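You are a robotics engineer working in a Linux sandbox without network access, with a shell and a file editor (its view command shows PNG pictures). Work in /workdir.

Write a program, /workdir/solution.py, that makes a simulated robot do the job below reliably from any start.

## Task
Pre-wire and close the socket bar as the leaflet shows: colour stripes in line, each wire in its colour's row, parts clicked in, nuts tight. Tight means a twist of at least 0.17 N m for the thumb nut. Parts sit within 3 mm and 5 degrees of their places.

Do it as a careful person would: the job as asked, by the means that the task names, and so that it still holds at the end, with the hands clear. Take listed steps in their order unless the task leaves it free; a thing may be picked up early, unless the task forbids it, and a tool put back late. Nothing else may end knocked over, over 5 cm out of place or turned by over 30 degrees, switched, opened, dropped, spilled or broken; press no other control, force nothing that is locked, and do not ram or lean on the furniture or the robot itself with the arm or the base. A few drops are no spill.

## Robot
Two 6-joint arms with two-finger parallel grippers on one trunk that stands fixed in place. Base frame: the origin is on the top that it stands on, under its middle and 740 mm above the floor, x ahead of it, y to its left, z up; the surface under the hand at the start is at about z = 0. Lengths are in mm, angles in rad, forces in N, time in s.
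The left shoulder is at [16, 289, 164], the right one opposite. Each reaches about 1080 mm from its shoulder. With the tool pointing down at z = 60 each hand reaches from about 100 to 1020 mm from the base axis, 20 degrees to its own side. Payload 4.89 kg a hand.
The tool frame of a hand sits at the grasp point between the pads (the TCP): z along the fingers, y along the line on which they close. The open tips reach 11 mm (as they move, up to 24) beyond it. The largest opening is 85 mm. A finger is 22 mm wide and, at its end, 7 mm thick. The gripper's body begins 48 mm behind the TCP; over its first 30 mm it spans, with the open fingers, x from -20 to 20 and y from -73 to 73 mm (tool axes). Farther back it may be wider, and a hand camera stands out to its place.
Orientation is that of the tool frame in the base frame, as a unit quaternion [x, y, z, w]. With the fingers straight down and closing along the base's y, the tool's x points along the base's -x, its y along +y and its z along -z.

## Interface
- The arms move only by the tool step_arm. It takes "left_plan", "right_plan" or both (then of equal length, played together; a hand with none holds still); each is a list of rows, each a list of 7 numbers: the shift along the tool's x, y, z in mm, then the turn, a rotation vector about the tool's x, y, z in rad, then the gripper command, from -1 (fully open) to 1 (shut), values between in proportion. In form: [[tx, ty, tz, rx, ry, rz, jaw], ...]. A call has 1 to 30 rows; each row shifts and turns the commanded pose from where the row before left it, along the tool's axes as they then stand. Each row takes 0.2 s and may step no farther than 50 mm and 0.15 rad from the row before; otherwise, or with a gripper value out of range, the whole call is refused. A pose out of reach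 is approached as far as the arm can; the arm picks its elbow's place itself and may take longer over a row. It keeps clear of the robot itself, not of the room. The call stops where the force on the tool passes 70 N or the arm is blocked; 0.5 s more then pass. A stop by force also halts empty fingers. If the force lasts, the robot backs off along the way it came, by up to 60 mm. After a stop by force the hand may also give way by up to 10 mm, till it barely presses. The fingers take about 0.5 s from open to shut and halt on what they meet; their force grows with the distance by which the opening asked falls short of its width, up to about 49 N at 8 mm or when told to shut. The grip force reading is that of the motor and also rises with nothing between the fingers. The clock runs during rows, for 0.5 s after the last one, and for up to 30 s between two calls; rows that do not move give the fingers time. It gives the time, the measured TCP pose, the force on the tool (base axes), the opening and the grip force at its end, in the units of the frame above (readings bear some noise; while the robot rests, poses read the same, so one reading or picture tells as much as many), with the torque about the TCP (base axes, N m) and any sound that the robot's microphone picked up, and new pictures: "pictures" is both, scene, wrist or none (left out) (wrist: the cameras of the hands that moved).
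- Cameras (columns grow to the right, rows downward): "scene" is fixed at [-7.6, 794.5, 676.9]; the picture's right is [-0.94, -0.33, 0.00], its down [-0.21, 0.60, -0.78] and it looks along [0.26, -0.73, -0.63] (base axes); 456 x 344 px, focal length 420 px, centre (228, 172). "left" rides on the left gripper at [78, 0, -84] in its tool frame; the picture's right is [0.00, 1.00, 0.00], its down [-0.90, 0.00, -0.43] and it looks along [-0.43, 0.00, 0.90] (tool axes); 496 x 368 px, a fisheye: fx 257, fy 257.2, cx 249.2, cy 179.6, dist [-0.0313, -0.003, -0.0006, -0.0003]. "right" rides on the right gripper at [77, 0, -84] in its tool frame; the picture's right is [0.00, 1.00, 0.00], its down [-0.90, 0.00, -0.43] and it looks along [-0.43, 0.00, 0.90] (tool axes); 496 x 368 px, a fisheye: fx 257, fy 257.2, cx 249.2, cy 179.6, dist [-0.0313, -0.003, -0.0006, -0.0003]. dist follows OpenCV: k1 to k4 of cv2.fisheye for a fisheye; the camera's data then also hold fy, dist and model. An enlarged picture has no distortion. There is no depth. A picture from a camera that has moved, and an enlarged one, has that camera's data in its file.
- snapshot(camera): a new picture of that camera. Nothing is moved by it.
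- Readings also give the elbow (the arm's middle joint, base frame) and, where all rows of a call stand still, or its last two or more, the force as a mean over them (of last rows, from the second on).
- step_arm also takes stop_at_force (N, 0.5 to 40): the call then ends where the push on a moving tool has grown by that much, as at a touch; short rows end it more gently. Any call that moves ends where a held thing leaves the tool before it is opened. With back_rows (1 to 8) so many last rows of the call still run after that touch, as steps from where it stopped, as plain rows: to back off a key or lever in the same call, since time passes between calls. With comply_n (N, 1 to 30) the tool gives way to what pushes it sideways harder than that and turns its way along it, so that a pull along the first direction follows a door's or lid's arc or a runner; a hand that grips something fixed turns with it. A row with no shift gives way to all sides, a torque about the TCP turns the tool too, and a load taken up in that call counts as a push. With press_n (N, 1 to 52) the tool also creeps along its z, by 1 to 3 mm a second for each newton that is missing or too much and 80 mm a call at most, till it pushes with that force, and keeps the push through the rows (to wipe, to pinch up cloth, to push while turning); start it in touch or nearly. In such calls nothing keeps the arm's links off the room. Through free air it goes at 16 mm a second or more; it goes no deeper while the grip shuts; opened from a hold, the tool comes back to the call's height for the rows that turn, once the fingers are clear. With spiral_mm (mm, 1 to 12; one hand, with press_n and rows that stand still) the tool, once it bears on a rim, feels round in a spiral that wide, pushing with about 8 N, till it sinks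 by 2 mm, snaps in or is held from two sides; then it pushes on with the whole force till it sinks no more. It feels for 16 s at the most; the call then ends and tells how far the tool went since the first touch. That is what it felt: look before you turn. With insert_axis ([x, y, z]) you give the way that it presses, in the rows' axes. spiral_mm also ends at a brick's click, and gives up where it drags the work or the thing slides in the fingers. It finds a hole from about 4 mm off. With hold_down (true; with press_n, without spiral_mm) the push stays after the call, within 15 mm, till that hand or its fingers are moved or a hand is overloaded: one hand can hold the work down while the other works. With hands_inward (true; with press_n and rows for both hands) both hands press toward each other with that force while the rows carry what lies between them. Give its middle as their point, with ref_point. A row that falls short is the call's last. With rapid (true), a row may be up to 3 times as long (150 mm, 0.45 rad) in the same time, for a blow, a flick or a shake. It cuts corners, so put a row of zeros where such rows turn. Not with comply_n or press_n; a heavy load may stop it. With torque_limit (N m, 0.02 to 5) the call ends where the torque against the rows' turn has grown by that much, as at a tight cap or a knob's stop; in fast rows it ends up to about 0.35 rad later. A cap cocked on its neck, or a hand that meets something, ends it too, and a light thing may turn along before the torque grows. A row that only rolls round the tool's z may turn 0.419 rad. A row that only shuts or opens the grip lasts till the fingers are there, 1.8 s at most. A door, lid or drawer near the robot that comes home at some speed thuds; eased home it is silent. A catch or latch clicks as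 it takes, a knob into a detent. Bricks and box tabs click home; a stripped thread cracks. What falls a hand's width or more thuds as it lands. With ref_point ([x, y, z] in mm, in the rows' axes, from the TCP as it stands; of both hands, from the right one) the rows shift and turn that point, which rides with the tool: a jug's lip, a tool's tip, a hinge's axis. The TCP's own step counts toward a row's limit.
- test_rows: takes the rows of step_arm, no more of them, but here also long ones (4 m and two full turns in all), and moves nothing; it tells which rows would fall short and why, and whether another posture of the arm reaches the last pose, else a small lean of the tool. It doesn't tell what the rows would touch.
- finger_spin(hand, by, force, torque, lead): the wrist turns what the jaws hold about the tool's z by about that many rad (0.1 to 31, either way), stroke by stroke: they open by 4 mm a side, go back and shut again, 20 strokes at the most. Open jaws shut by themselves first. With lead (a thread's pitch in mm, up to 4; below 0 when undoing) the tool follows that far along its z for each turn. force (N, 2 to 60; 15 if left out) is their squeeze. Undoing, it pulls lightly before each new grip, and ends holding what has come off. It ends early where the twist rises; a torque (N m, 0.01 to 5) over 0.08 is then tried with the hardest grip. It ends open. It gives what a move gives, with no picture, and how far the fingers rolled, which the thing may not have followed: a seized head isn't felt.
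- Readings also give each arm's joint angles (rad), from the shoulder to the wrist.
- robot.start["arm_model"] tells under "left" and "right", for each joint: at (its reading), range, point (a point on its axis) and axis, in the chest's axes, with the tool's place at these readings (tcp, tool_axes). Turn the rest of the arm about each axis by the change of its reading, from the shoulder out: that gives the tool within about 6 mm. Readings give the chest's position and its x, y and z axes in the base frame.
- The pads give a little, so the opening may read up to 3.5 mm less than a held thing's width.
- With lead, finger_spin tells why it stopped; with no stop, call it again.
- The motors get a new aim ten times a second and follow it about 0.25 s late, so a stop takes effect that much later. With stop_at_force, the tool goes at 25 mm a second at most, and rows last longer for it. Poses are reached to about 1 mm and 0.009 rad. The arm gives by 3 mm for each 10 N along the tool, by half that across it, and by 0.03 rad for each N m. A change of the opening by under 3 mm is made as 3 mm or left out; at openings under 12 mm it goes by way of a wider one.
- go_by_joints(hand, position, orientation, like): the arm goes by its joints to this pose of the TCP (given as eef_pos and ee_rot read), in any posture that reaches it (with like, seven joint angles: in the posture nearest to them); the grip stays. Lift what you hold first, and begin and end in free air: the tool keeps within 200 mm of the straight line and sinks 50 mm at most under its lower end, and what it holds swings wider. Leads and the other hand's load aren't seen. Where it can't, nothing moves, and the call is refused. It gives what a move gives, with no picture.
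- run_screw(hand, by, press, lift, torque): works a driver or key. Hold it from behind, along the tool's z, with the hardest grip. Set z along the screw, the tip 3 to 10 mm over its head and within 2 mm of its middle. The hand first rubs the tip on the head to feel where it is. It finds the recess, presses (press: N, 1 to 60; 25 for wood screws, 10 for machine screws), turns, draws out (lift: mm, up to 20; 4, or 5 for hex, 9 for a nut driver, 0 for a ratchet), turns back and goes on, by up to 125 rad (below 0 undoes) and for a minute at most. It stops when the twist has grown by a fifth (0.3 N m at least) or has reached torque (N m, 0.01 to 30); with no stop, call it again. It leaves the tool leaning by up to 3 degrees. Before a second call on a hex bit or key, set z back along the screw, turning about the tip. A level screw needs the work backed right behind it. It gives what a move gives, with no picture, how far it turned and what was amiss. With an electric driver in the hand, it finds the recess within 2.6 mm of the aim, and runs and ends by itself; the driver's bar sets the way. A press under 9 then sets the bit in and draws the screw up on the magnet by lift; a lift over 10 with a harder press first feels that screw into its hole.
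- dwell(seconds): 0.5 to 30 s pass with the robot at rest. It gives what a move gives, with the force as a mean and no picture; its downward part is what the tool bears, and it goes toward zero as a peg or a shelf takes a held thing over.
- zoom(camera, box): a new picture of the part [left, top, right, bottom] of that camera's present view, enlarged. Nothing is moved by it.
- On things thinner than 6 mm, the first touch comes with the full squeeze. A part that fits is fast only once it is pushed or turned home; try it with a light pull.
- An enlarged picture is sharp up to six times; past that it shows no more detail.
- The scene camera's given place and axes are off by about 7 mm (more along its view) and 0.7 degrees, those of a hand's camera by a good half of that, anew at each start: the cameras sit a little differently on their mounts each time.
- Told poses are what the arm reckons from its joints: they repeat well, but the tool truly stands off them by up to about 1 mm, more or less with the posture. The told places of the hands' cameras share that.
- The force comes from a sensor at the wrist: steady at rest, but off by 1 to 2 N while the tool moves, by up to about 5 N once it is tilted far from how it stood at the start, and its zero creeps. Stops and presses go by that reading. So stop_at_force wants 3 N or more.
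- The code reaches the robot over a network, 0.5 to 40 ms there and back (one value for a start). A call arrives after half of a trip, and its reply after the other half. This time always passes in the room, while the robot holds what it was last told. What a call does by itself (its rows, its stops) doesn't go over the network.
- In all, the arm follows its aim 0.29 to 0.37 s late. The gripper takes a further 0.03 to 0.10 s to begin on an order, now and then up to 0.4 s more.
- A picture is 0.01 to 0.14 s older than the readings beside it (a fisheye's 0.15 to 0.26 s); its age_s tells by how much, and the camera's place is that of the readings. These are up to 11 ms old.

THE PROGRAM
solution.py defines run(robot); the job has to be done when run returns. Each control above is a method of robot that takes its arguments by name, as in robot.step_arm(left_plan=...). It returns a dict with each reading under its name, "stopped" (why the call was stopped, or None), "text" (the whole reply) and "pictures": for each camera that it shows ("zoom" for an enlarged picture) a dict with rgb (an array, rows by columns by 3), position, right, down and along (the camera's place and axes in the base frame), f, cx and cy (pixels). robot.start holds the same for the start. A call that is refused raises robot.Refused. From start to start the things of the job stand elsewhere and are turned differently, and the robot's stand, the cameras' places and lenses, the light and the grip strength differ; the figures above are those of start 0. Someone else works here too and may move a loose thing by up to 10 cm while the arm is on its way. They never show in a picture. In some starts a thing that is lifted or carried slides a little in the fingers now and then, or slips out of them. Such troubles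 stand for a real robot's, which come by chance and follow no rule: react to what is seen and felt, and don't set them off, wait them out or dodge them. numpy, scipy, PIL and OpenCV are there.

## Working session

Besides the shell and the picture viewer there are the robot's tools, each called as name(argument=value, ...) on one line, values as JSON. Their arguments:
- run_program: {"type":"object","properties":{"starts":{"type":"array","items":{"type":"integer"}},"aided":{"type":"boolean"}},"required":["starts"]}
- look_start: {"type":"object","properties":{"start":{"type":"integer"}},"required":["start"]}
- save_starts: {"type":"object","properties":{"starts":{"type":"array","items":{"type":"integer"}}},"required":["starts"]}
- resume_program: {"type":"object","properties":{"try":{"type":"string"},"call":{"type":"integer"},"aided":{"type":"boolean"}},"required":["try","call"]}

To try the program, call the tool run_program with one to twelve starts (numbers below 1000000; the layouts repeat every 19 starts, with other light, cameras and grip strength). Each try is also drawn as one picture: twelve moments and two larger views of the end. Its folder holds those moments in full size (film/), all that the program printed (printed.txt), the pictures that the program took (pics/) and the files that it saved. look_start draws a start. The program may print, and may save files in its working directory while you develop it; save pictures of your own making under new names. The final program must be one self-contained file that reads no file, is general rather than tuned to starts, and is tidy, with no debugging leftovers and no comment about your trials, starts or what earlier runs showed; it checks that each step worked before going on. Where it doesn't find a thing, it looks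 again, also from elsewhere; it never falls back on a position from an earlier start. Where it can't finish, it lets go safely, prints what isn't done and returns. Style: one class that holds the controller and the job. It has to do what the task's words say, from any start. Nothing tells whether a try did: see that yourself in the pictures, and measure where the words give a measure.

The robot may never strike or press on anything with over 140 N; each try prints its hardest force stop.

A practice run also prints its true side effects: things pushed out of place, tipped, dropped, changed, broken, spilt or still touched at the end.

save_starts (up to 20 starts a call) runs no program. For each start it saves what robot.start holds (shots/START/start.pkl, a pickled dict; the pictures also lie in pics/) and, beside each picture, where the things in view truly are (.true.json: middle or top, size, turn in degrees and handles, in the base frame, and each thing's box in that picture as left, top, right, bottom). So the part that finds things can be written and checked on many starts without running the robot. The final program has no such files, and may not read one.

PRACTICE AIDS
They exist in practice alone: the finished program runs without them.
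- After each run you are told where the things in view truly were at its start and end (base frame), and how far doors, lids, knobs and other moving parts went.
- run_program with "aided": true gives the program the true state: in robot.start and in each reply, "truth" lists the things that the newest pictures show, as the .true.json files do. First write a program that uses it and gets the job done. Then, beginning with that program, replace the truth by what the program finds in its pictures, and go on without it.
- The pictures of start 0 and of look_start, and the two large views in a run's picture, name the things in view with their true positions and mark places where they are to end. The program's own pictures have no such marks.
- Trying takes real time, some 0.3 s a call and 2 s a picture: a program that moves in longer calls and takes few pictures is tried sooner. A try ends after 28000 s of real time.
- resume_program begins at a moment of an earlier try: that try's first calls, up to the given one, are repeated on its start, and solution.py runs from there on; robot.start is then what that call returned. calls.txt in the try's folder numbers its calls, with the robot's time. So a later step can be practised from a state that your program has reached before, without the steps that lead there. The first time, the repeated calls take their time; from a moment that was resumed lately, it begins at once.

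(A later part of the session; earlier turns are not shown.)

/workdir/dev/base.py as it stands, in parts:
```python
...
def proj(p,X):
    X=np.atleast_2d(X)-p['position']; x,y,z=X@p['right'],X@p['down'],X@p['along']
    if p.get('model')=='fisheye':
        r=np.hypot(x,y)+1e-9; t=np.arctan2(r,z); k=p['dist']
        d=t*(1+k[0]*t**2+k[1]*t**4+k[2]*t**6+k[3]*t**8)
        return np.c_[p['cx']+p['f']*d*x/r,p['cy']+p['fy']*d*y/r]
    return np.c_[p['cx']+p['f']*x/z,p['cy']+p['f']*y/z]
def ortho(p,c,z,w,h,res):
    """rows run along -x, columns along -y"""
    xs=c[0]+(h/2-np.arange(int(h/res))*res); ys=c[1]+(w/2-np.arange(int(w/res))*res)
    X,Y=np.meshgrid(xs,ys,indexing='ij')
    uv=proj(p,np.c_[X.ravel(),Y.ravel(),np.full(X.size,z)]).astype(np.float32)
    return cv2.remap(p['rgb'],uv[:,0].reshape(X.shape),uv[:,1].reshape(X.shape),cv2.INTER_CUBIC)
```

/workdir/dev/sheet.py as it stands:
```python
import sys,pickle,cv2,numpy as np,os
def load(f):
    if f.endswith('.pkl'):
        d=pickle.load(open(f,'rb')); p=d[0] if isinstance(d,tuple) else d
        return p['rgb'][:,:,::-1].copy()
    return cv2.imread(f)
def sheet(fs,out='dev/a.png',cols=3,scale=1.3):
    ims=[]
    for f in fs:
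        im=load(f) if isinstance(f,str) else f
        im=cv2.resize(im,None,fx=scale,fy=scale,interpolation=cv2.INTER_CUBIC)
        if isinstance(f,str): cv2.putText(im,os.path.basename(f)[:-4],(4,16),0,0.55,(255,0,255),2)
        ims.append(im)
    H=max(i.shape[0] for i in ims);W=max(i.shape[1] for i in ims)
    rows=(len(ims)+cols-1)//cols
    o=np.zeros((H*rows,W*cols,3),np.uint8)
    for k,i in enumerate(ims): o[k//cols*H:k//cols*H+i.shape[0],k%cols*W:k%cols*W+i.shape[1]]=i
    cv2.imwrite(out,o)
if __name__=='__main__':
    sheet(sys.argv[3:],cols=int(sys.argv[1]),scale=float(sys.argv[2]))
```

```bash
cd /workdir; d=runs/005_start0; sed 's/None {}//; s/ M \[[^]]*\]//' $d/log.txt | awk 'NR>=3&&NR<=23' ; echo; sed 's/None {}//; s/ M \[[^]]*\]//' $d/log.txt | awk '/small/{c++} c==1' | head -28; tail -4 $d/log.txt | cut -c1-900;  python3 dev/sheet.py 3 1.0 $d/left_f[lcr].pkl $d/right_f[lcr].pkl
```

```text
5.3 left [272.   80.  118.6] [272.7, 80.2, 118.3] [0.0, 1.0, 0.001, 0.001] F [0.3, 0.2, -0.3] o 85.2 0.0 
6.3 left None [273.0, 80.3, 118.3] [0.0, 1.0, 0.0, 0.001] F [0.2, 0.4, -0.5] o 85.2 0.0 
7.3 left None [273.0, 80.2, 118.3] [0.0, 1.0, 0.0, 0.001] F [-0.1, 0.4, -0.5] o 85.2 0.0 
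8.3 left None [273.0, 80.2, 118.3] [0.0, 1.0, 0.0, 0.001] F [-0.1, 0.5, -0.4] o 85.2 0.0 
9.3 left None [273.0, 80.2, 118.3] [0.0, 1.0, 0.0, 0.001] F [0.2, 0.4, -0.6] o 85.2 0.1 
10.8 left [313.9  80.  112.8] [313.5, 80.2, 112.5] [0.001, 0.976, -0.001, -0.219] F [0.6, -0.8, 0.1] o 85.2 0.1 
11.8 left None [313.4, 80.2, 112.5] [0.001, 0.976, -0.001, -0.218] F [0.2, -1.0, 0.3] o 85.2 0.0 
12.8 left None [313.4, 80.2, 112.5] [0.001, 0.976, -0.001, -0.218] F [0.4, -0.9, 0.2] o 85.2 0.1 
13.8 left None [313.5, 80.2, 112.5] [0.001, 0.976, -0.001, -0.218] F [0.5, -1.0, 0.2] o 85.2 0.1 
14.8 left None [313.4, 80.2, 112.5] [0.001, 0.976, -0.001, -0.218] F [0.6, -0.9, 0.2] o 85.2 0.1 
16.3 left [229.   80.  208.9] [228.8, 79.5, 209.2] [-0.001, 1.0, 0.001, 0.002] F [0.3, 0.9, 0.6] o 85.2 0.2 
17.3 left None [229.0, 79.4, 209.2] [-0.001, 1.0, 0.001, 0.001] F [0.3, 0.9, 0.7] o 85.2 0.0 
18.3 left None [229.0, 79.4, 209.2] [0.0, 1.0, 0.001, 0.001] F [-0.1, 1.0, 1.0] o 85.2 0.0 
19.3 left None [229.0, 79.4, 209.2] [0.0, 1.0, 0.001, 0.001] F [0.0, 0.7, 0.8] o 85.2 0.0 
20.3 left None [229.0, 79.4, 209.2] [-0.001, 1.0, 0.001, 0.001] F [0.3, 0.8, 0.6] o 85.2 0.1 
22.2 left [274.4  74.3 118.6] [275.1, 74.0, 118.1] [-0.387, 0.922, 0.001, 0.001] F [-0.2, 0.2, -0.3] o 85.2 0.1 
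23.2 left None [274.7, 73.9, 118.6] [-0.387, 0.922, 0.002, 0.001] F [0.3, 0.0, -0.4] o 85.2 0.1 
25.1 left [280.   72.  118.6] [280.0, 72.0, 118.3] [0.709, -0.705, -0.001, 0.002] F [0.3, 0.0, -0.3] o 85.2 0.1 
26.1 left None [279.7, 72.0, 118.4] [0.708, -0.706, 0.0, 0.001] F [0.1, 0.0, -0.5] o 85.2 0.2 
27.4 left [280.   29.  208.9] [280.2, 29.5, 209.6] [0.708, -0.706, 0.0, 0.001] F [0.2, -0.2, -1.3] o 85.2 0.1 
28.4 left None [280.3, 29.5, 209.4] [0.708, -0.706, -0.001, 0.002] F [0.7, 0.1, -1.3] o 85.2 0.1 

small steps
55.9 left None [282.1, -144.3, 118.2] [0.863, -0.505, 0.0, -0.001] F [0.4, 0.3, -1.0] o 85.2 0.0 
56.9 left None [282.1, -144.3, 118.2] [0.863, -0.505, 0.0, -0.001] F [0.3, 0.6, -1.0] o 85.2 0.1 
57.7 left None [282.1, -144.3, 118.2] [0.863, -0.505, 0.0, -0.001] F [0.1, 0.5, -1.1] o 85.2 0.1 
58.7 left None [282.1, -144.3, 118.2] [0.863, -0.505, 0.0, -0.001] F [0.0, 0.4, -0.8] o 85.2 0.2 
59.6 left None [282.3, -145.0, 118.2] [0.863, -0.505, 0.0, -0.001] F [1.0, 0.7, -0.7] o 85.2 0.1 
60.6 left None [282.3, -145.0, 118.3] [0.863, -0.505, 0.0, -0.001] F [1.0, 0.9, -0.8] o 85.2 0.0 
61.5 left None [282.8, -146.1, 118.2] [0.863, -0.505, 0.0, -0.001] F [0.8, 1.1, -0.9] o 85.2 0.1 
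62.5 left None [282.8, -146.1, 118.3] [0.863, -0.505, 0.0, -0.001] F [0.8, 1.0, -0.9] o 85.2 0.1 
63.3 left None [282.8, -146.1, 118.2] [0.863, -0.505, 0.0, -0.001] F [0.6, 1.0, -1.1] o 85.2 0.1 
64.3 left None [282.8, -146.1, 118.3] [0.863, -0.505, 0.0, -0.001] F [0.9, 0.9, -0.9] o 85.2 0.1 
65.2 left None [282.3, -145.0, 118.2] [0.863, -0.505, 0.0, -0.001] F [0.5, 0.4, -1.1] o 85.2 0.0 
66.2 left None [282.3, -145.0, 118.1] [0.863, -0.505, 0.0, -0.001] F [0.4, 0.4, -0.8] o 85.2 0.1 
67.0 left None [282.3, -145.0, 118.1] [0.863, -0.505, 0.0, -0.001] F [0.5, 0.5, -1.1] o 85.2 0.1 
68.1 left None [282.3, -145.0, 118.1] [0.863, -0.505, 0.0, -0.001] F [0.7, 0.5, -1.0] o 85.2 0.1 
68.9 left None [282.3, -145.0, 118.1] [0.863, -0.505, 0.0, -0.001] F [0.5, 0.3, -1.1] o 85.2 0.1 
69.9 left None [282.3, -145.0, 118.1] [0.863, -0.505, 0.0, -0.001] F [0.6, 0.7, -1.3] o 85.2 0.0 
0 71.0 left None [282.3, -145.0, 118.1] [0.863, -0.505, 0.0, -0.001] F [0.5, 0.7, -1.1] o 42.4 0.2 
0.5 72.1 left None [282.3, -145.0, 118.0] [0.863, -0.505, 0.0, -0.001] F [0.7, 0.4, -1.2] o 21.6 0.1 
0.7 73.1 left None [282.3, -145.0, 118.0] [0.863, -0.505, 0.0, -0.001] F [0.7, 0.3, -1.3] o 12.4 0.0 
0.8 74.2 left None [282.2, -145.0, 118.7] [0.863, -0.505, 0.0, -0.001] F [-0.4, 0.1, -0.7] o 9.2 0.1 
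0.9 75.4 left None [282.2, -145.0, 118.6] [0.863, -0.505, 0.0, -0.001] F [-0.5, 0.2, -0.7] o 4.0 0.0 
1 76.5 left None [282.2, -145.0, 118.6] [0.863, -0.505, 0.0, -0.001] F [-0.1, 0.2, -0.9] o 0.0 39.6 
0.9 77.6 left None [282.2, -145.0, 118.5] [0.863, -0.505, 0.0, -0.001] F [-0.2, 0.2, -0.6] o 4.0 0.1 
0.8 78.4 left None [282.2, -145.0, 118.5] [0.863, -0.505, 0.0, -0.001] F [-0.3, 0.1, -0.9] o 8.0 0.0 
0.7 79.5 left None [282.2, -145.0, 118.5] [0.863, -0.505, 0.0, -0.001] F [-0.3, -0.2, -0.7] o 12.8 0.0 
0.5 80.5 left None [282.2, -145.1, 118.4] [0.863, -0.505, 0.0, -0.001] F [-0.2, 0.2, -0.7] o 20.8 0.0 
84.2 left [400 400 340] [398.4, 401.7, 336.5] [-0.003, 1.0, -0.004, 0.0] F [0.4, 0.3, 0.0] o 85.2 0.0 
{'stopped': None, 'text': "left hand would fall short: row 1 (row 1: the arm would meet the robot's body; short by 126.0 mm and 0.0 rad; no clear posture reaches the last pose from here; it does with the tool turned by [0.0, 0.524, 0.0] rad about the base axes)", 'left hand would fall short': "row 1 (row 1: the arm would meet the robot's body; short by 126.0 mm and 0.0 rad; no clear posture reaches the last pose from here; it does with the tool turned by [0.0, 0.524, 0.0] rad about the base axes)", 'pictures': {}}
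{'stopped': None, 'text': "left hand would fall short: row 1 (row 1: the arm would meet the robot's body; short by 61.0 mm and 0.0 rad; no clear posture reaches the last pose from here; it does with the tool turned by [-0.192, 0.192, 0.0] rad about the base axes)", 'left hand would fall short': "row 1 (row 1: the arm would meet the robot's body; short by 61.0 mm and 0.0 rad; no clear posture reaches the last pose from here; it does with the tool turned by [-0.192, 0.192, 0.0] rad about the base axes)", 'pictures': {}}
{'stopped': None, 'text': 'right hand would fall short: row 1, 2, 3 (row 1: joint 6 at its end (1 is at the shoulder); short by 178.0 mm and 0.873 rad; no clear posture reaches the last pose from here)', 'right hand would fall short': 'row 1, 2, 3 (row 1: joint 6 at its end (1 is at the shoulder); short by 178.0 mm and 0.873 rad; no clear posture reaches the last pose from here)', 'pictures': {}}
122.34181833267212
```

View /workdir/dev/a.png

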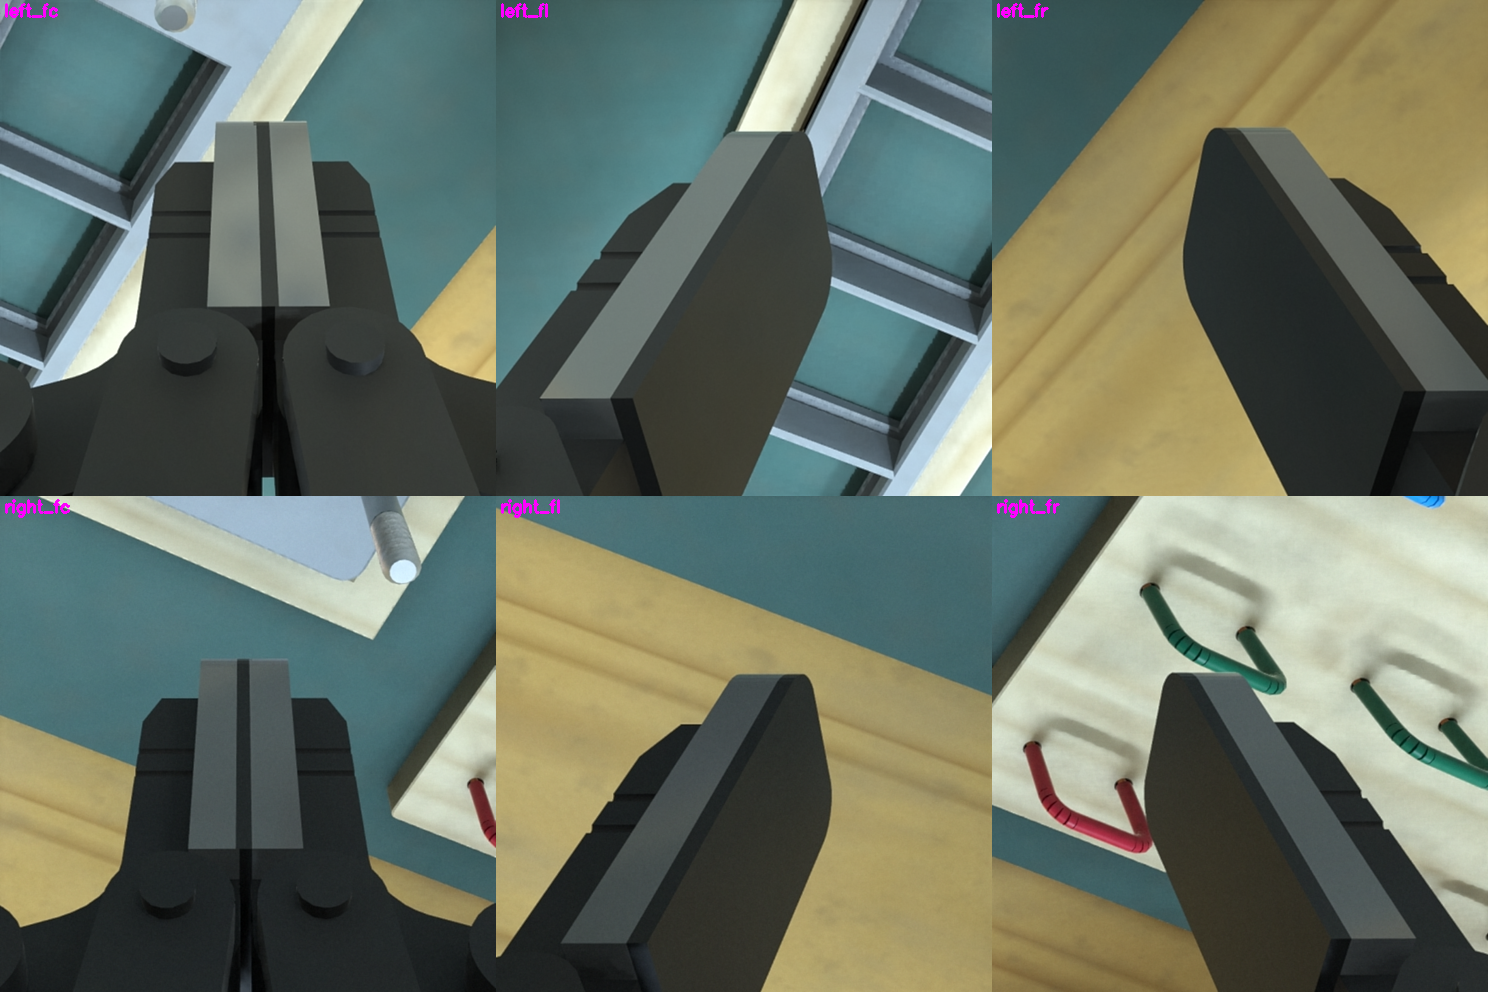

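```bash
cd /workdir; cat > dev/ba.py <<'E'
import sys; sys.path.insert(0,'dev')
from base import *
from scipy.optimize import least_squares
import glob
def blobs(p):
    im=p['rgb'].astype(np.float32); out={}
    R,G,Bl=im[...,0],im[...,1],im[...,2]
    for n,m in dict(r=(R-np.maximum(G,Bl))/(R+1),g=(G-np.maximum(R,Bl))/(G+1)*2,b=(Bl-R)/(Bl+1)*.75).items():
        mask=((m>0.36)&(im.max(2)>70)).astype(np.uint8)
        N,L,st,c=cv2.connectedComponentsWithStats(mask)
        cand=[i for i in range(1,N) if st[i,4]>600]
        if not cand: continue
        i=min(cand,key=lambda i:np.hypot(*(c[i]-248)))
        out[n]=c[i]
    return out
for h in ('left','right'):
    V=[]
    for f in sorted(glob.glob(f'runs/005_start0/{h}[0-9]*_z0.pkl')):
        p,(t,R),_=pickle.load(open(f,'rb'))
        b=blobs(p)
        if len(b)==3: V.append((p,t,R,b,f))
    p,t,R,_,_=V[0]
    print('mount',R.T@(p['position']-t),R.T@p['right'],R.T@p['along'],p['f'],p['cx'],p['cy'])
    def fix(p,R,x):
        q=dict(p); D=R@Rot.from_rotvec(x[3:6]).as_matrix()@R.T
        q['position']=p['position']+R@x[:3]
        for k in('right','down','along'): q[k]=D@p[k]
        q['f']=p['f']*(1+x[6])
        return q
    def res(x):
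        r=[]
        for p,t,R,b,f in V:
            q=fix(p,R,x)
            for i,n in enumerate('rgb'):
                X=x[7+3*i:10+3*i]
                r+=list((proj(q,X)[0]-b[n])/p['f']*np.linalg.norm(X-p['position']))
        return np.array(r)
    s=least_squares(res,np.r_[np.zeros(7),266,77,22,280,77,22,294,77,22])
    np.set_printoptions(precision=4,suppress=True,linewidth=150)
    print(h,s.x[:7],'\n',s.x[7:].reshape(3,3)); print(np.round(res(s.x).reshape(-1,6),2))
    pickle.dump(s.x,open(f'dev/cal_{h}.pkl','wb'))
E
python3 dev/ba.py; cat runs/005_start0/pics/0{09,16}_zoom.json
```

```text
mount [ 80.03123977   1.7        -84.46023124] [ 6.98398602e-04  1.00000000e+00 -8.01398399e-04] [-4.30395537e-01  9.00000000e-04  9.02662596e-01] 853.2 250.5 248.2
left [-17.5577  -4.8126  14.9727   0.0161   0.0108  -0.0528  -0.2608] 
 [[286.0599  74.8817  19.4433]
 [304.3099  75.8252  20.7114]
 [304.2847  75.8119  20.6583]]
[[-0.03  0.05 -0.12  0.03 -0.05  0.08]
 [-0.01  0.04 -0.15 -0.29 -0.08 -0.31]
 [-0.39 -0.05 -0.42 -0.45 -0.45 -0.39]
 [-0.12 -0.05  0.14  0.02  0.14 -0.01]
 [-0.05 -0.05  0.23  0.11  0.24  0.11]
 [-0.38  0.21  0.36  0.47  0.39  0.37]
 [-0.4   0.19 -0.09  0.03 -0.06  0.01]
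 [ 0.16 -0.08 -0.2   0.21 -0.23  0.2 ]
 [-0.08 -0.04  0.96 -0.21  0.99 -0.19]
 [-0.22 -0.03 -0.49  0.08 -0.5   0.03]
 [-0.71  0.02  0.79 -0.06  0.81 -0.05]]
mount [ 76.4   0.1 -84.1] [ 0.0012  1.     -0.0011] [-0.4302  0.0015  0.9027] 853.2 250.5 248.2
right [-6.0211 -0.8477 17.52    0.0819  0.0017 -0.186   0.137 ] 
 [[285.0343  77.4918  20.2613]
 [296.3011  79.773   21.0727]
 [296.2865  79.7826  21.1345]]
[[-0.09 -0.04 -0.01  0.21 -0.04  0.18]
 [ 0.09 -0.09  0.01 -0.45  0.   -0.54]
 [-0.41 -0.   -0.32 -0.29 -0.37 -0.22]
 [-0.18 -0.15  0.2  -0.2   0.2  -0.17]
 [-0.23  0.2   0.27  0.32  0.28  0.28]
 [-0.53  0.09  0.46  0.22  0.47  0.24]
 [-0.66  0.03 -0.25  0.06 -0.24  0.08]
 [ 0.09 -0.43 -0.02  0.2   0.02  0.17]
 [-0.14 -0.03  1.16  0.04  1.2   0.05]
 [-0.22  0.08 -0.72  0.1  -0.72  0.09]
 [-0.74 -0.07  0.71  0.03  0.74  0.02]]
{"position": [192.8, 81.9, 202.6], "right": [-0.0007, 1.0, 0.0008], "down": [0.9018, 0.0003, 0.4322], "along": [0.4322, 0.0009, -0.9018], "f": 853.2, "cx": 250.5, "cy": 248.2, "age_s": 0.165}{"position": [277.1, 81.8, 223.0], "right": [0.0009, 1.0, -0.001], "down": [1.0, -0.0009, 0.0039], "along": [0.0039, -0.001, -1.0], "f": 853.2, "cx": 250.5, "cy": 248.2, "age_s": 0.188}
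```

```bash
cd /workdir; python3 - <<'E'
import pickle,numpy as np
p=pickle.load(open('runs/005_start0/left01_z0.pkl','rb'))[0]['rgb']
print(p[150:400:12,235])
E
python3 dev/sheet.py 4 0.8 runs/005_start0/left0[0145]_z0.pkl runs/005_start0/leftfar*.pkl runs/005_start0/right01_z0.pkl
```

```text
[[189 197 179]
 [180 188 170]
 [163 170 152]
 [ 81  87  76]
 [132 153 166]
 [134 153 168]
 [134 154 169]
 [183  66  87]
 [183  67  87]
 [184  66  88]
 [159 127 143]
 [132 152 167]
 [128 156 166]
 [ 41 130 100]
 [ 41 128  98]
 [ 41 128  99]
 [126 145 158]
 [125 144 158]
 [ 41 143 229]
 [ 39 143 228]
 [ 38 142 228]]
```

View /workdir/dev/a.png

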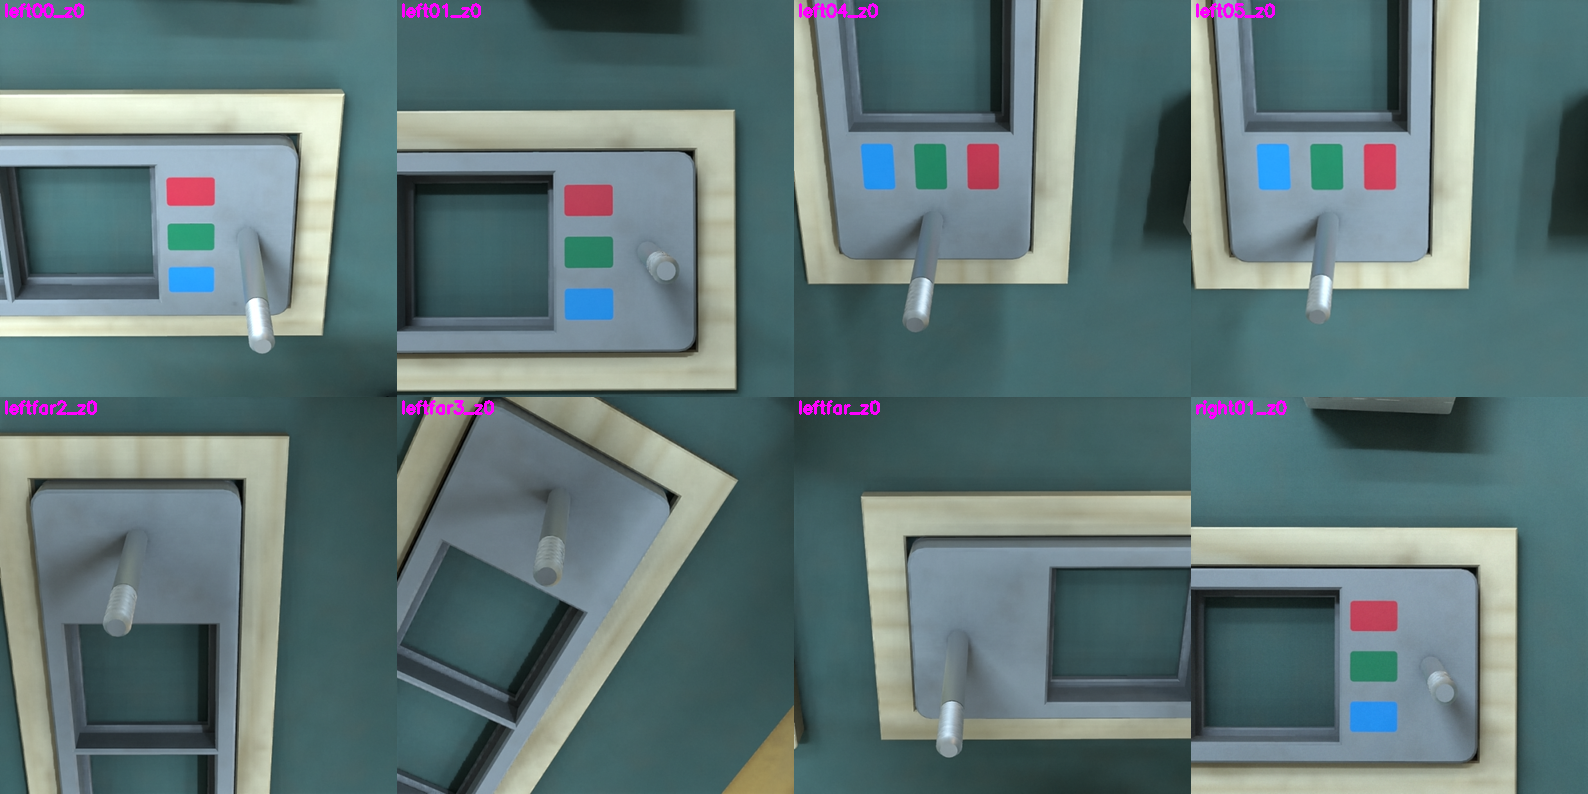

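```bash
cd /workdir; sed -i 's|b=(Bl-R)/(Bl+1)\*.75|b=(Bl-np.maximum(G,R))/(Bl+1)*1.6|; s|g=(G-np.maximum(R,Bl))/(G+1)\*2,|g=(G-np.maximum(R,Bl))/(G+1)*2.8,|' dev/ba.py; python3 dev/ba.py
```

```text
mount [ 80.03123977   1.7        -84.46023124] [ 6.98398602e-04  1.00000000e+00 -8.01398399e-04] [-4.30395537e-01  9.00000000e-04  9.02662596e-01] 853.2 250.5 248.2
left [-12.0995  -4.8606   3.5359  -0.0065   0.0105   0.0017  -0.2168] 
 [[285.7667  74.4578  19.5507]
 [304.0889  74.2972  20.6309]
 [323.6015  74.3133  20.0344]]
[[-0.08  0.1  -0.15  0.05 -0.21 -0.14]
 [ 0.08  0.   -0.07 -0.42 -0.01  0.13]
 [-0.21 -0.04 -0.35 -0.16 -0.25 -0.18]
 [-0.08 -0.02  0.17 -0.    0.04  0.01]
 [ 0.03  0.    0.41  0.23 -0.12  0.09]
 [-0.11  0.07  0.38  0.23 -0.07  0.08]
 [-0.28  0.11  0.09 -0.09 -0.42 -0.02]
 [ 0.15 -0.05 -0.32  0.08  1.   -0.6 ]
 [-0.08 -0.03  0.86 -0.22 -0.28  0.42]
 [-0.14  0.02 -0.54  0.07 -0.08  0.13]
 [-0.31  0.02  1.39 -0.14 -0.43  0.28]]
mount [ 76.4   0.1 -84.1] [ 0.0012  1.     -0.0011] [-0.4302  0.0015  0.9027] 853.2 250.5 248.2
right [ 1.1617 -0.572   2.6715  0.0022  0.0015 -0.0144 -0.002 ] 
 [[285.5491  75.6706  20.136 ]
 [299.744   75.7924  20.9923]
 [314.9397  75.9893  20.4267]]
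[[-0.    0.04 -0.15 -0.03 -0.18  0.1 ]
 [ 0.12  0.01  0.   -0.47  0.02 -0.01]
 [-0.34 -0.12 -0.42 -0.26 -0.41 -0.16]
 [-0.12  0.03  0.15  0.02 -0.15 -0.01]
 [-0.17  0.22  0.3   0.41 -0.08  0.14]
 [-0.16  0.02  0.41  0.3   0.09  0.01]
 [-0.26  0.03  0.18 -0.05 -0.23 -0.08]
 [-0.11 -0.07 -0.5   0.12  1.34 -0.56]
 [-0.11 -0.18  1.11 -0.35 -0.09  0.12]
 [-0.14  0.05 -0.68  0.17 -0.29  0.24]
 [-0.26  0.05  1.57 -0.04 -0.46  0.32]]
```

```bash
cd /workdir; sed -i "s|q\['f'\]=p\['f'\]\*(1+x\[6\])|q['f']=p['f']*(1+x[6]*0)|; s|s=least_squares(res,np.r_\[np.zeros(7),266,77,22,280,77,22,294,77,22\])|s=least_squares(res,np.r_[np.zeros(7),286,77,22,300,77,22,314,77,22],loss='cauchy',f_scale=.2)|" dev/ba.py; python3 dev/ba.py;  python3 dev/sheet.py 4 0.7 runs/005_start0/left0[789]_z0.pkl runs/005_start0/left10_z0.pkl
```

```text
mount [ 80.03123977   1.7        -84.46023124] [ 6.98398602e-04  1.00000000e+00 -8.01398399e-04] [-4.30395537e-01  9.00000000e-04  9.02662596e-01] 853.2 250.5 248.2
left [-9.5963 -3.943   1.6217 -0.0026  0.0088 -0.0003 62.6316] 
 [[284.5873  75.5825  20.4056]
 [299.5097  75.5752  20.5609]
 [314.5679  75.6871  20.2883]]
[[-0.16 -0.04 -0.15  0.06 -0.16 -0.07]
 [ 0.1   0.05  0.04 -0.    0.15  0.12]
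 [-0.03 -0.01 -0.09  0.04  0.07  0.04]
 [-0.   -0.07 -0.02 -0.04 -0.02 -0.06]
 [-0.03  0.08  0.03  0.11 -0.    0.09]
 [-0.01 -0.    0.07 -0.05  0.01 -0.09]
 [ 0.02 -0.01  0.03 -0.08 -0.06  0.03]
 [ 0.23 -0.03  0.2   0.06  1.52 -0.6 ]
 [ 0.12 -0.    1.45 -0.55 -0.01  0.12]
 [-0.1  -0.02 -0.15 -0.04 -0.08 -0.03]
 [-0.03  0.12  2.12 -0.41  0.01  0.06]]
mount [ 76.4   0.1 -84.1] [ 0.0012  1.     -0.0011] [-0.4302  0.0015  0.9027] 853.2 250.5 248.2
right [ 2.5736 -0.4576 -0.6469  0.0008  0.0021 -0.0086  2.1986] 
 [[285.606   75.5107  20.1676]
 [300.5643  75.6186  20.2666]
 [315.5516  75.7905  20.1877]]
[[ 0.08  0.02  0.02  0.03  0.03  0.02]
 [ 0.2  -0.03  0.16 -0.05  0.24 -0.01]
 [-0.18 -0.06 -0.17 -0.01 -0.11 -0.  ]
 [-0.02 -0.02 -0.01 -0.01  0.01 -0.05]
 [-0.03  0.16 -0.03  0.09  0.01  0.09]
 [ 0.07 -0.02  0.07  0.    0.09 -0.01]
 [-0.11 -0.06 -0.12 -0.07 -0.11 -0.04]
 [-0.02 -0.03 -0.02  0.06  1.56 -0.7 ]
 [ 0.02 -0.16  1.71 -0.73  0.08 -0.11]
 [-0.02  0.07 -0.1   0.1  -0.12  0.12]
 [ 0.03  0.17  2.44 -0.33  0.06  0.18]]
```

View /workdir/dev/a.png

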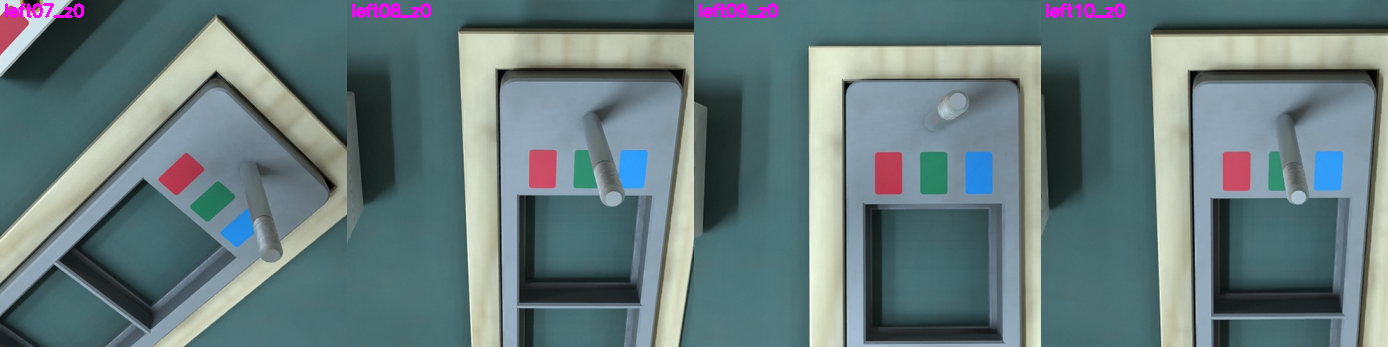

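```bash
cd /workdir; cat > dev/meas.py <<'E'
import sys; sys.path.insert(0,'dev')
from base import *
from sheet import sheet
def load(f,h):
    p,(t,R),_=pickle.load(open(f,'rb')); x=pickle.load(open(f'dev/cal_{h}.pkl','rb'))
    q=dict(p); D=R@Rot.from_rotvec(x[3:6]).as_matrix()@R.T
    q['position']=p['position']+R@x[:3]
    for k in('right','down','along'): q[k]=D@p[k]
    return q
def ray(p,uv):
    d=p['right']*(uv[0]-p['cx'])/p['f']+p['down']*(uv[1]-p['cy'])/p['f']+p['along']; return d/np.linalg.norm(d)
def at(p,uv,z):
    d=ray(p,uv); return p['position']+d*(z-p['position'][2])/d[2]
def tri(*obs):
    A=np.zeros((3,3));b=np.zeros(3)
    for p,uv in obs:
        d=ray(p,uv); M=np.eye(3)-np.outer(d,d); A+=M;b+=M@p['position']
    return np.linalg.solve(A,b)
def grid(p,c,z,w=80,h=80,res=.125):
    im=ortho(p,c,z,w,h,res)[:,:,::-1].copy()
    for x in range(int(c[0]-h/2)//5*5,int(c[0]+h/2)+5,5):
        r=int(round((c[0]+h/2-x)/res)); 
        for y in range(int(c[1]-w/2)//5*5,int(c[1]+w/2)+5,5):
            k=int(round((c[1]+w/2-y)/res)); cv2.drawMarker(im,(k,r),(255,0,255),0,5 if x%10 or y%10 else 9)
            if y%10==0: cv2.putText(im,str(y),(k-12,12),0,.4,(0,255,255))
        if x%10==0: cv2.putText(im,str(x),(0,r+4),0,.4,(0,255,255))
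    return im
if __name__=='__main__':
    a='runs/004_start0/'; b='runs/005_start0/'
    sheet([grid(load(b+'left01_z0.pkl','left'),[300,70],20.3),grid(load(a+'L_frame_z1.pkl','left'),[300,10],20.3),grid(load(b+'leftfar_z0.pkl','left'),[300,-140],20.3),
      grid(load(a+'L_mod2_z0.pkl','left'),[324,246],34.3),grid(load(a+'L_cov_z0.pkl','left'),[462,120],49.3),grid(load(a+'R_rack2_z0.pkl','right'),[280,-286],37)],scale=1)
E
python3 dev/meas.py
```

```text
(no output)
```

View /workdir/dev/a.png

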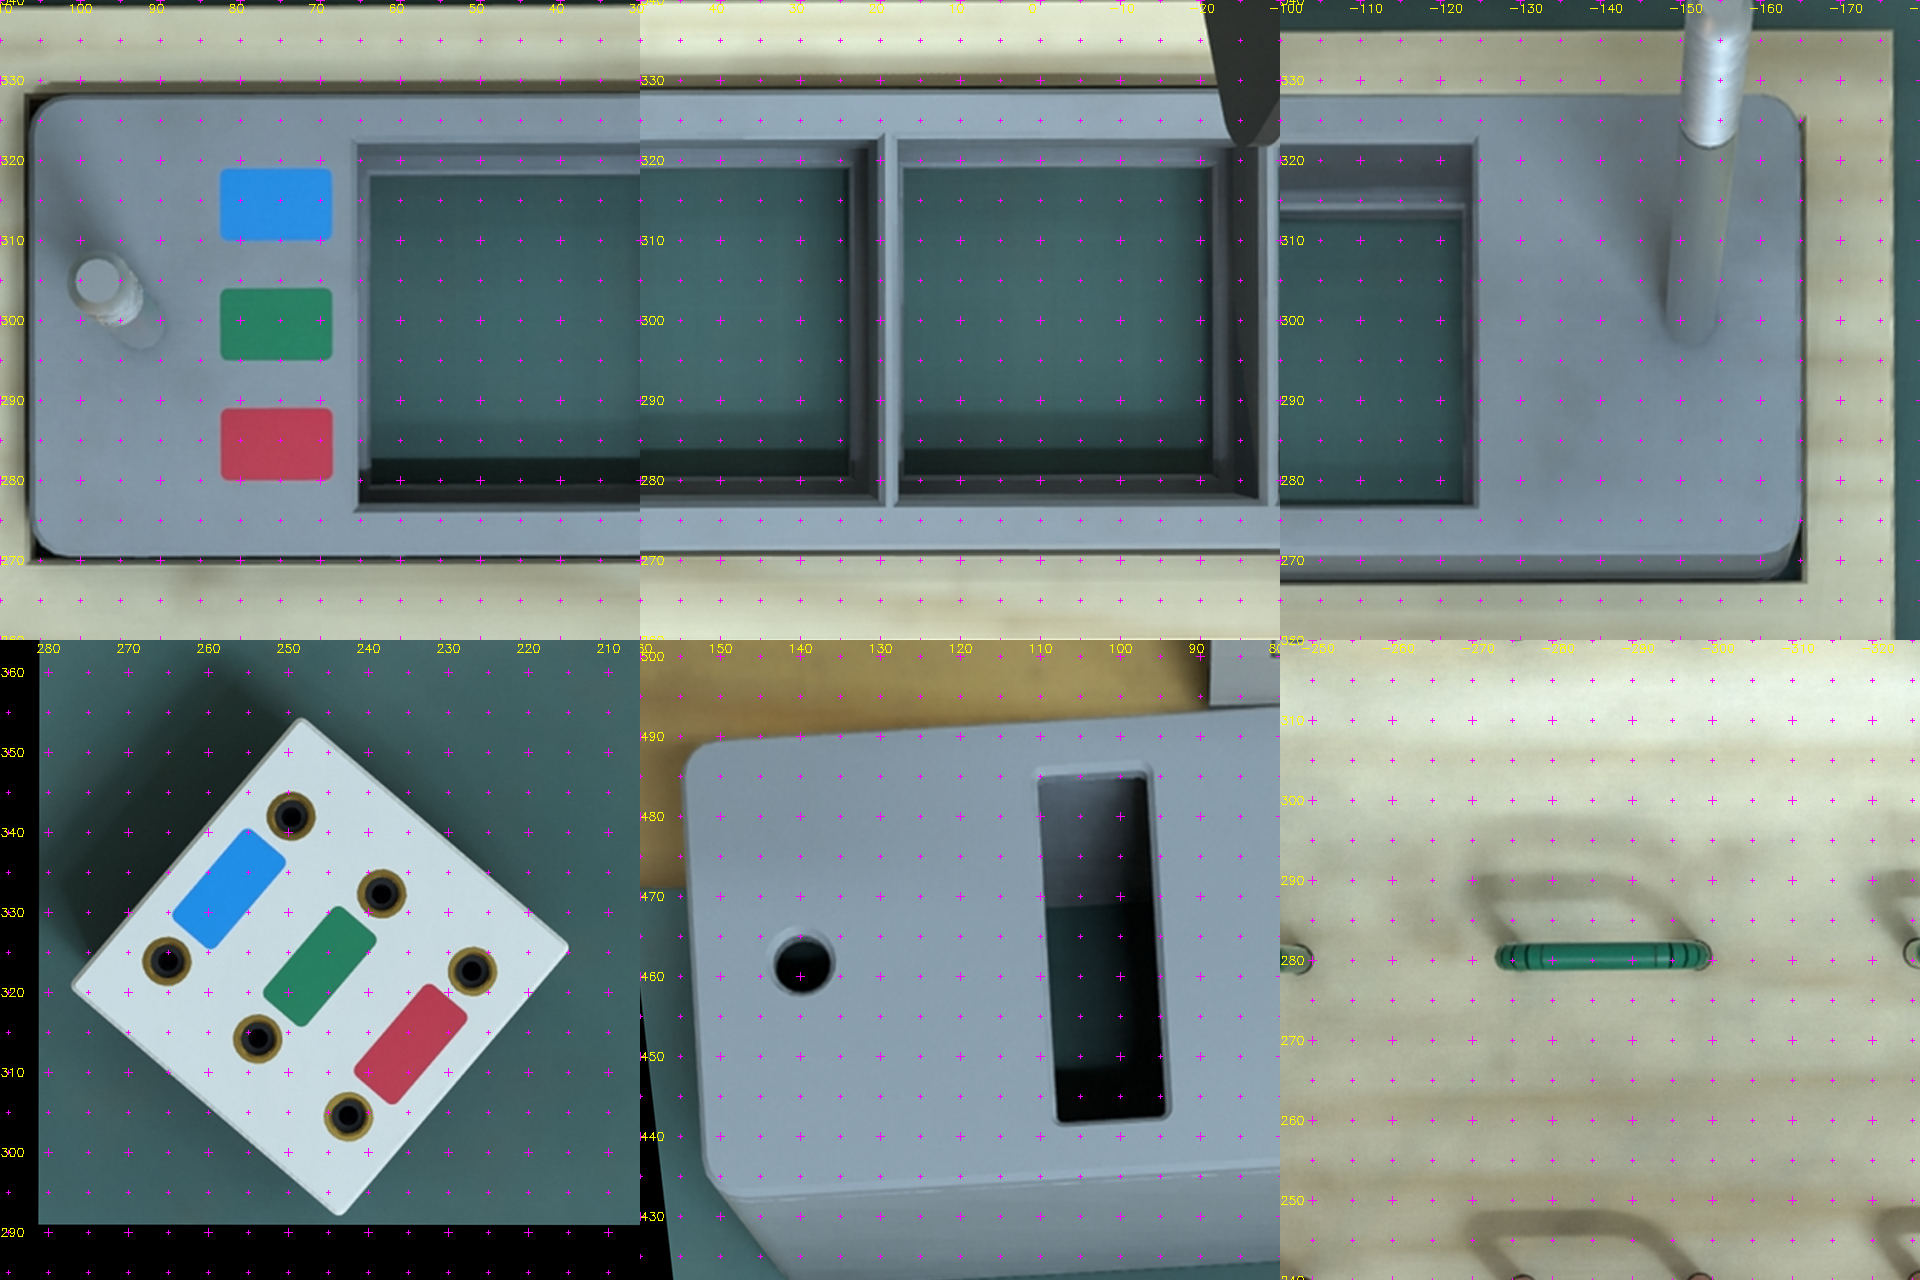

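```bash
cd /workdir
python3 - <<'E'
import sys; sys.path.insert(0,'dev')
from meas import *
b='runs/005_start0/'
print(tri((load(b+'left01_z0.pkl','left'),(336,337)),(load(b+'left00_z0.pkl','left'),(327.5,425)),(load(b+'left04_z0.pkl','left'),(152,401))))
ims=[]
for i in range(19):
    s=pickle.load(open(f'shots/{i}/start.pkl','rb'))
    ims+= [s['pictures'][h]['rgb'][:230,:,::-1].copy() for h in('left',)]
sheet(ims,cols=5,scale=.75)
E
```

```text
[299.49699687  92.76876233  71.46643012]
```

View /workdir/dev/a.png

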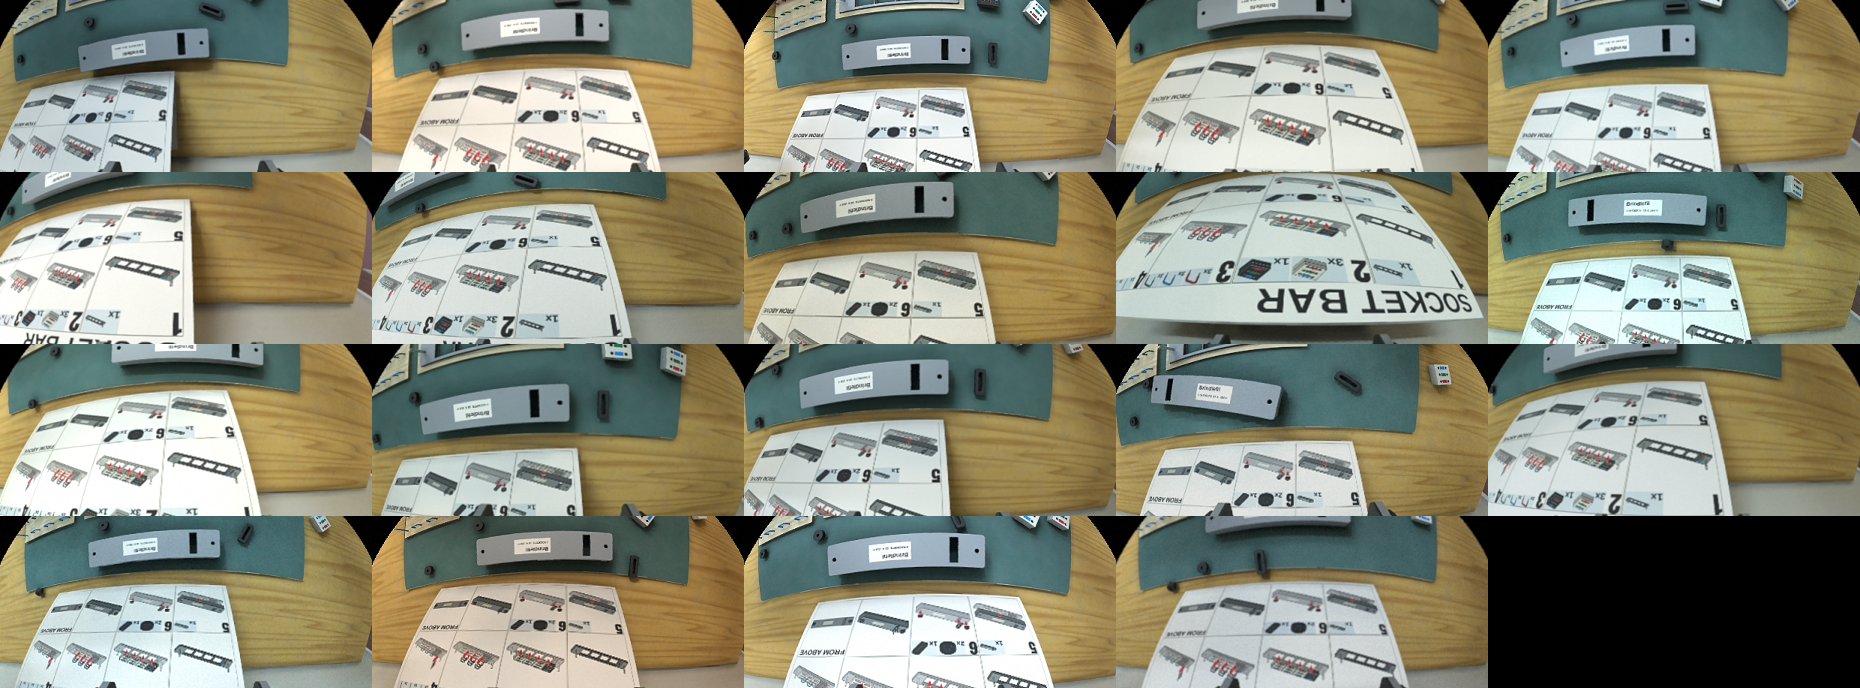

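save_starts(starts=[100,101,102,103,104,105,106,107,108,109,110,111,112,113,114,115,116,117,118,119])

```text
shots/100: start.pkl, pics/000_scene.true.json, pics/000_right.true.json, pics/000_left.true.json
shots/101: start.pkl, pics/000_scene.true.json, pics/000_right.true.json, pics/000_left.true.json
shots/102: start.pkl, pics/000_scene.true.json, pics/000_right.true.json, pics/000_left.true.json
shots/103: start.pkl, pics/000_scene.true.json, pics/000_right.true.json, pics/000_left.true.json
shots/104: start.pkl, pics/000_scene.true.json, pics/000_right.true.json, pics/000_left.true.json
shots/105: start.pkl, pics/000_scene.true.json, pics/000_right.true.json, pics/000_left.true.json
shots/106: start.pkl, pics/000_scene.true.json, pics/000_right.true.json, pics/000_left.true.json
shots/107: start.pkl, pics/000_scene.true.json, pics/000_right.true.json, pics/000_left.true.json
shots/108: start.pkl, pics/000_scene.true.json, pics/000_right.true.json, pics/000_left.true.json
shots/109: start.pkl, pics/000_scene.true.json, pics/000_right.true.json, pics/000_left.true.json
shots/110: start.pkl, pics/000_scene.true.json, pics/000_right.true.json, pics/000_left.true.json
shots/111: start.pkl, pics/000_scene.true.json, pics/000_right.true.json, pics/000_left.true.json
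shots/112: start.pkl, pics/000_scene.true.json, pics/000_right.true.json, pics/000_left.true.json
shots/113: start.pkl, pics/000_scene.true.json, pics/000_right.true.json, pics/000_left.true.json
shots/114: start.pkl, pics/000_scene.true.json, pics/000_right.true.json, pics/000_left.true.json
shots/115: start.pkl, pics/000_scene.true.json, pics/000_right.true.json, pics/000_left.true.json
shots/116: start.pkl, pics/000_scene.true.json, pics/000_right.true.json, pics/000_left.true.json
shots/117: start.pkl, pics/000_scene.true.json, pics/000_right.true.json, pics/000_left.true.json
shots/118: start.pkl, pics/000_scene.true.json, pics/000_right.true.json, pics/000_left.true.json
shots/119: start.pkl, pics/000_scene.true.json, pics/000_right.true.json, pics/000_left.true.json
```

```bash
cd /workdir; python3 - <<'E'
import json,pickle,numpy as np
def T(i):
    D={}
    for c in ['scene','left','right']:
        for t in json.load(open(f'shots/{i}/pics/000_{c}.true.json'))['things']:
            D[(t['name'],tuple(t['centre']))]=t
    return D
for i in range(100,120):
    a,b=T(i),T(i%19)
    s=pickle.load(open(f'shots/{i}/start.pkl','rb')); s0=pickle.load(open(f'shots/{i%19}/start.pkl','rb'))
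    print(i,i%19,[ (k[0][:6],k[1],a[k]['tilt']) for k in a if k not in b and 'wire' not in k[0]],np.round(s['pictures']['left']['position']-s['left_eef_pos'],0),np.round(s['pictures']['right']['position']-s['right_eef_pos'],0),s['left_eef_pos']==s0['left_eef_pos'],s['pictures']['left']['f'])
E
```

```text
100 5 [] [-79.   2.  85.] [-76.   0.  84.] False 257.0
101 6 [('socket', (227.0, 216.0, 21.0), 0)] [-78.   2.  85.] [-76.   0.  84.] False 257.0
102 7 [] [-79.   1.  85.] [-77.   0.  84.] False 257.0
103 8 [] [-78.   1.  85.] [-76.   0.  84.] False 257.0
104 9 [] [-78.   2.  85.] [-76.   0.  84.] False 257.0
105 10 [] [-78.   2.  85.] [-76.   0.  84.] False 257.0
106 11 [] [-79.   2.  85.] [-76.   0.  84.] False 257.0
107 12 [] [-79.   2.  85.] [-76.   0.  84.] False 257.0
108 13 [] [-78.   2.  85.] [-76.   0.  84.] False 257.0
109 14 [] [-79.   2.  85.] [-76.   0.  84.] False 257.0
110 15 [] [-78.   2.  85.] [-76.   0.  84.] False 257.0
111 16 [] [-78.   2.  84.] [-76.   0.  84.] False 257.0
112 17 [] [-79.   2.  85.] [-76.   0.  84.] False 257.0
113 18 [] [-78.   2.  85.] [-76.   0.  84.] False 257.0
114 0 [] [-78.   2.  85.] [-76.  -0.  84.] False 257.0
115 1 [] [-78.   2.  85.] [-76.   0.  84.] False 257.0
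116 2 [] [-79.   1.  85.] [-76.   0.  84.] False 257.0
117 3 [] [-79.   2.  85.] [-77.   0.  84.] False 257.0
118 4 [] [-79.   2.  85.] [-76.   0.  84.] False 257.0
119 5 [] [-80.   2.  85.] [-76.  -0.  84.] False 257.0
```

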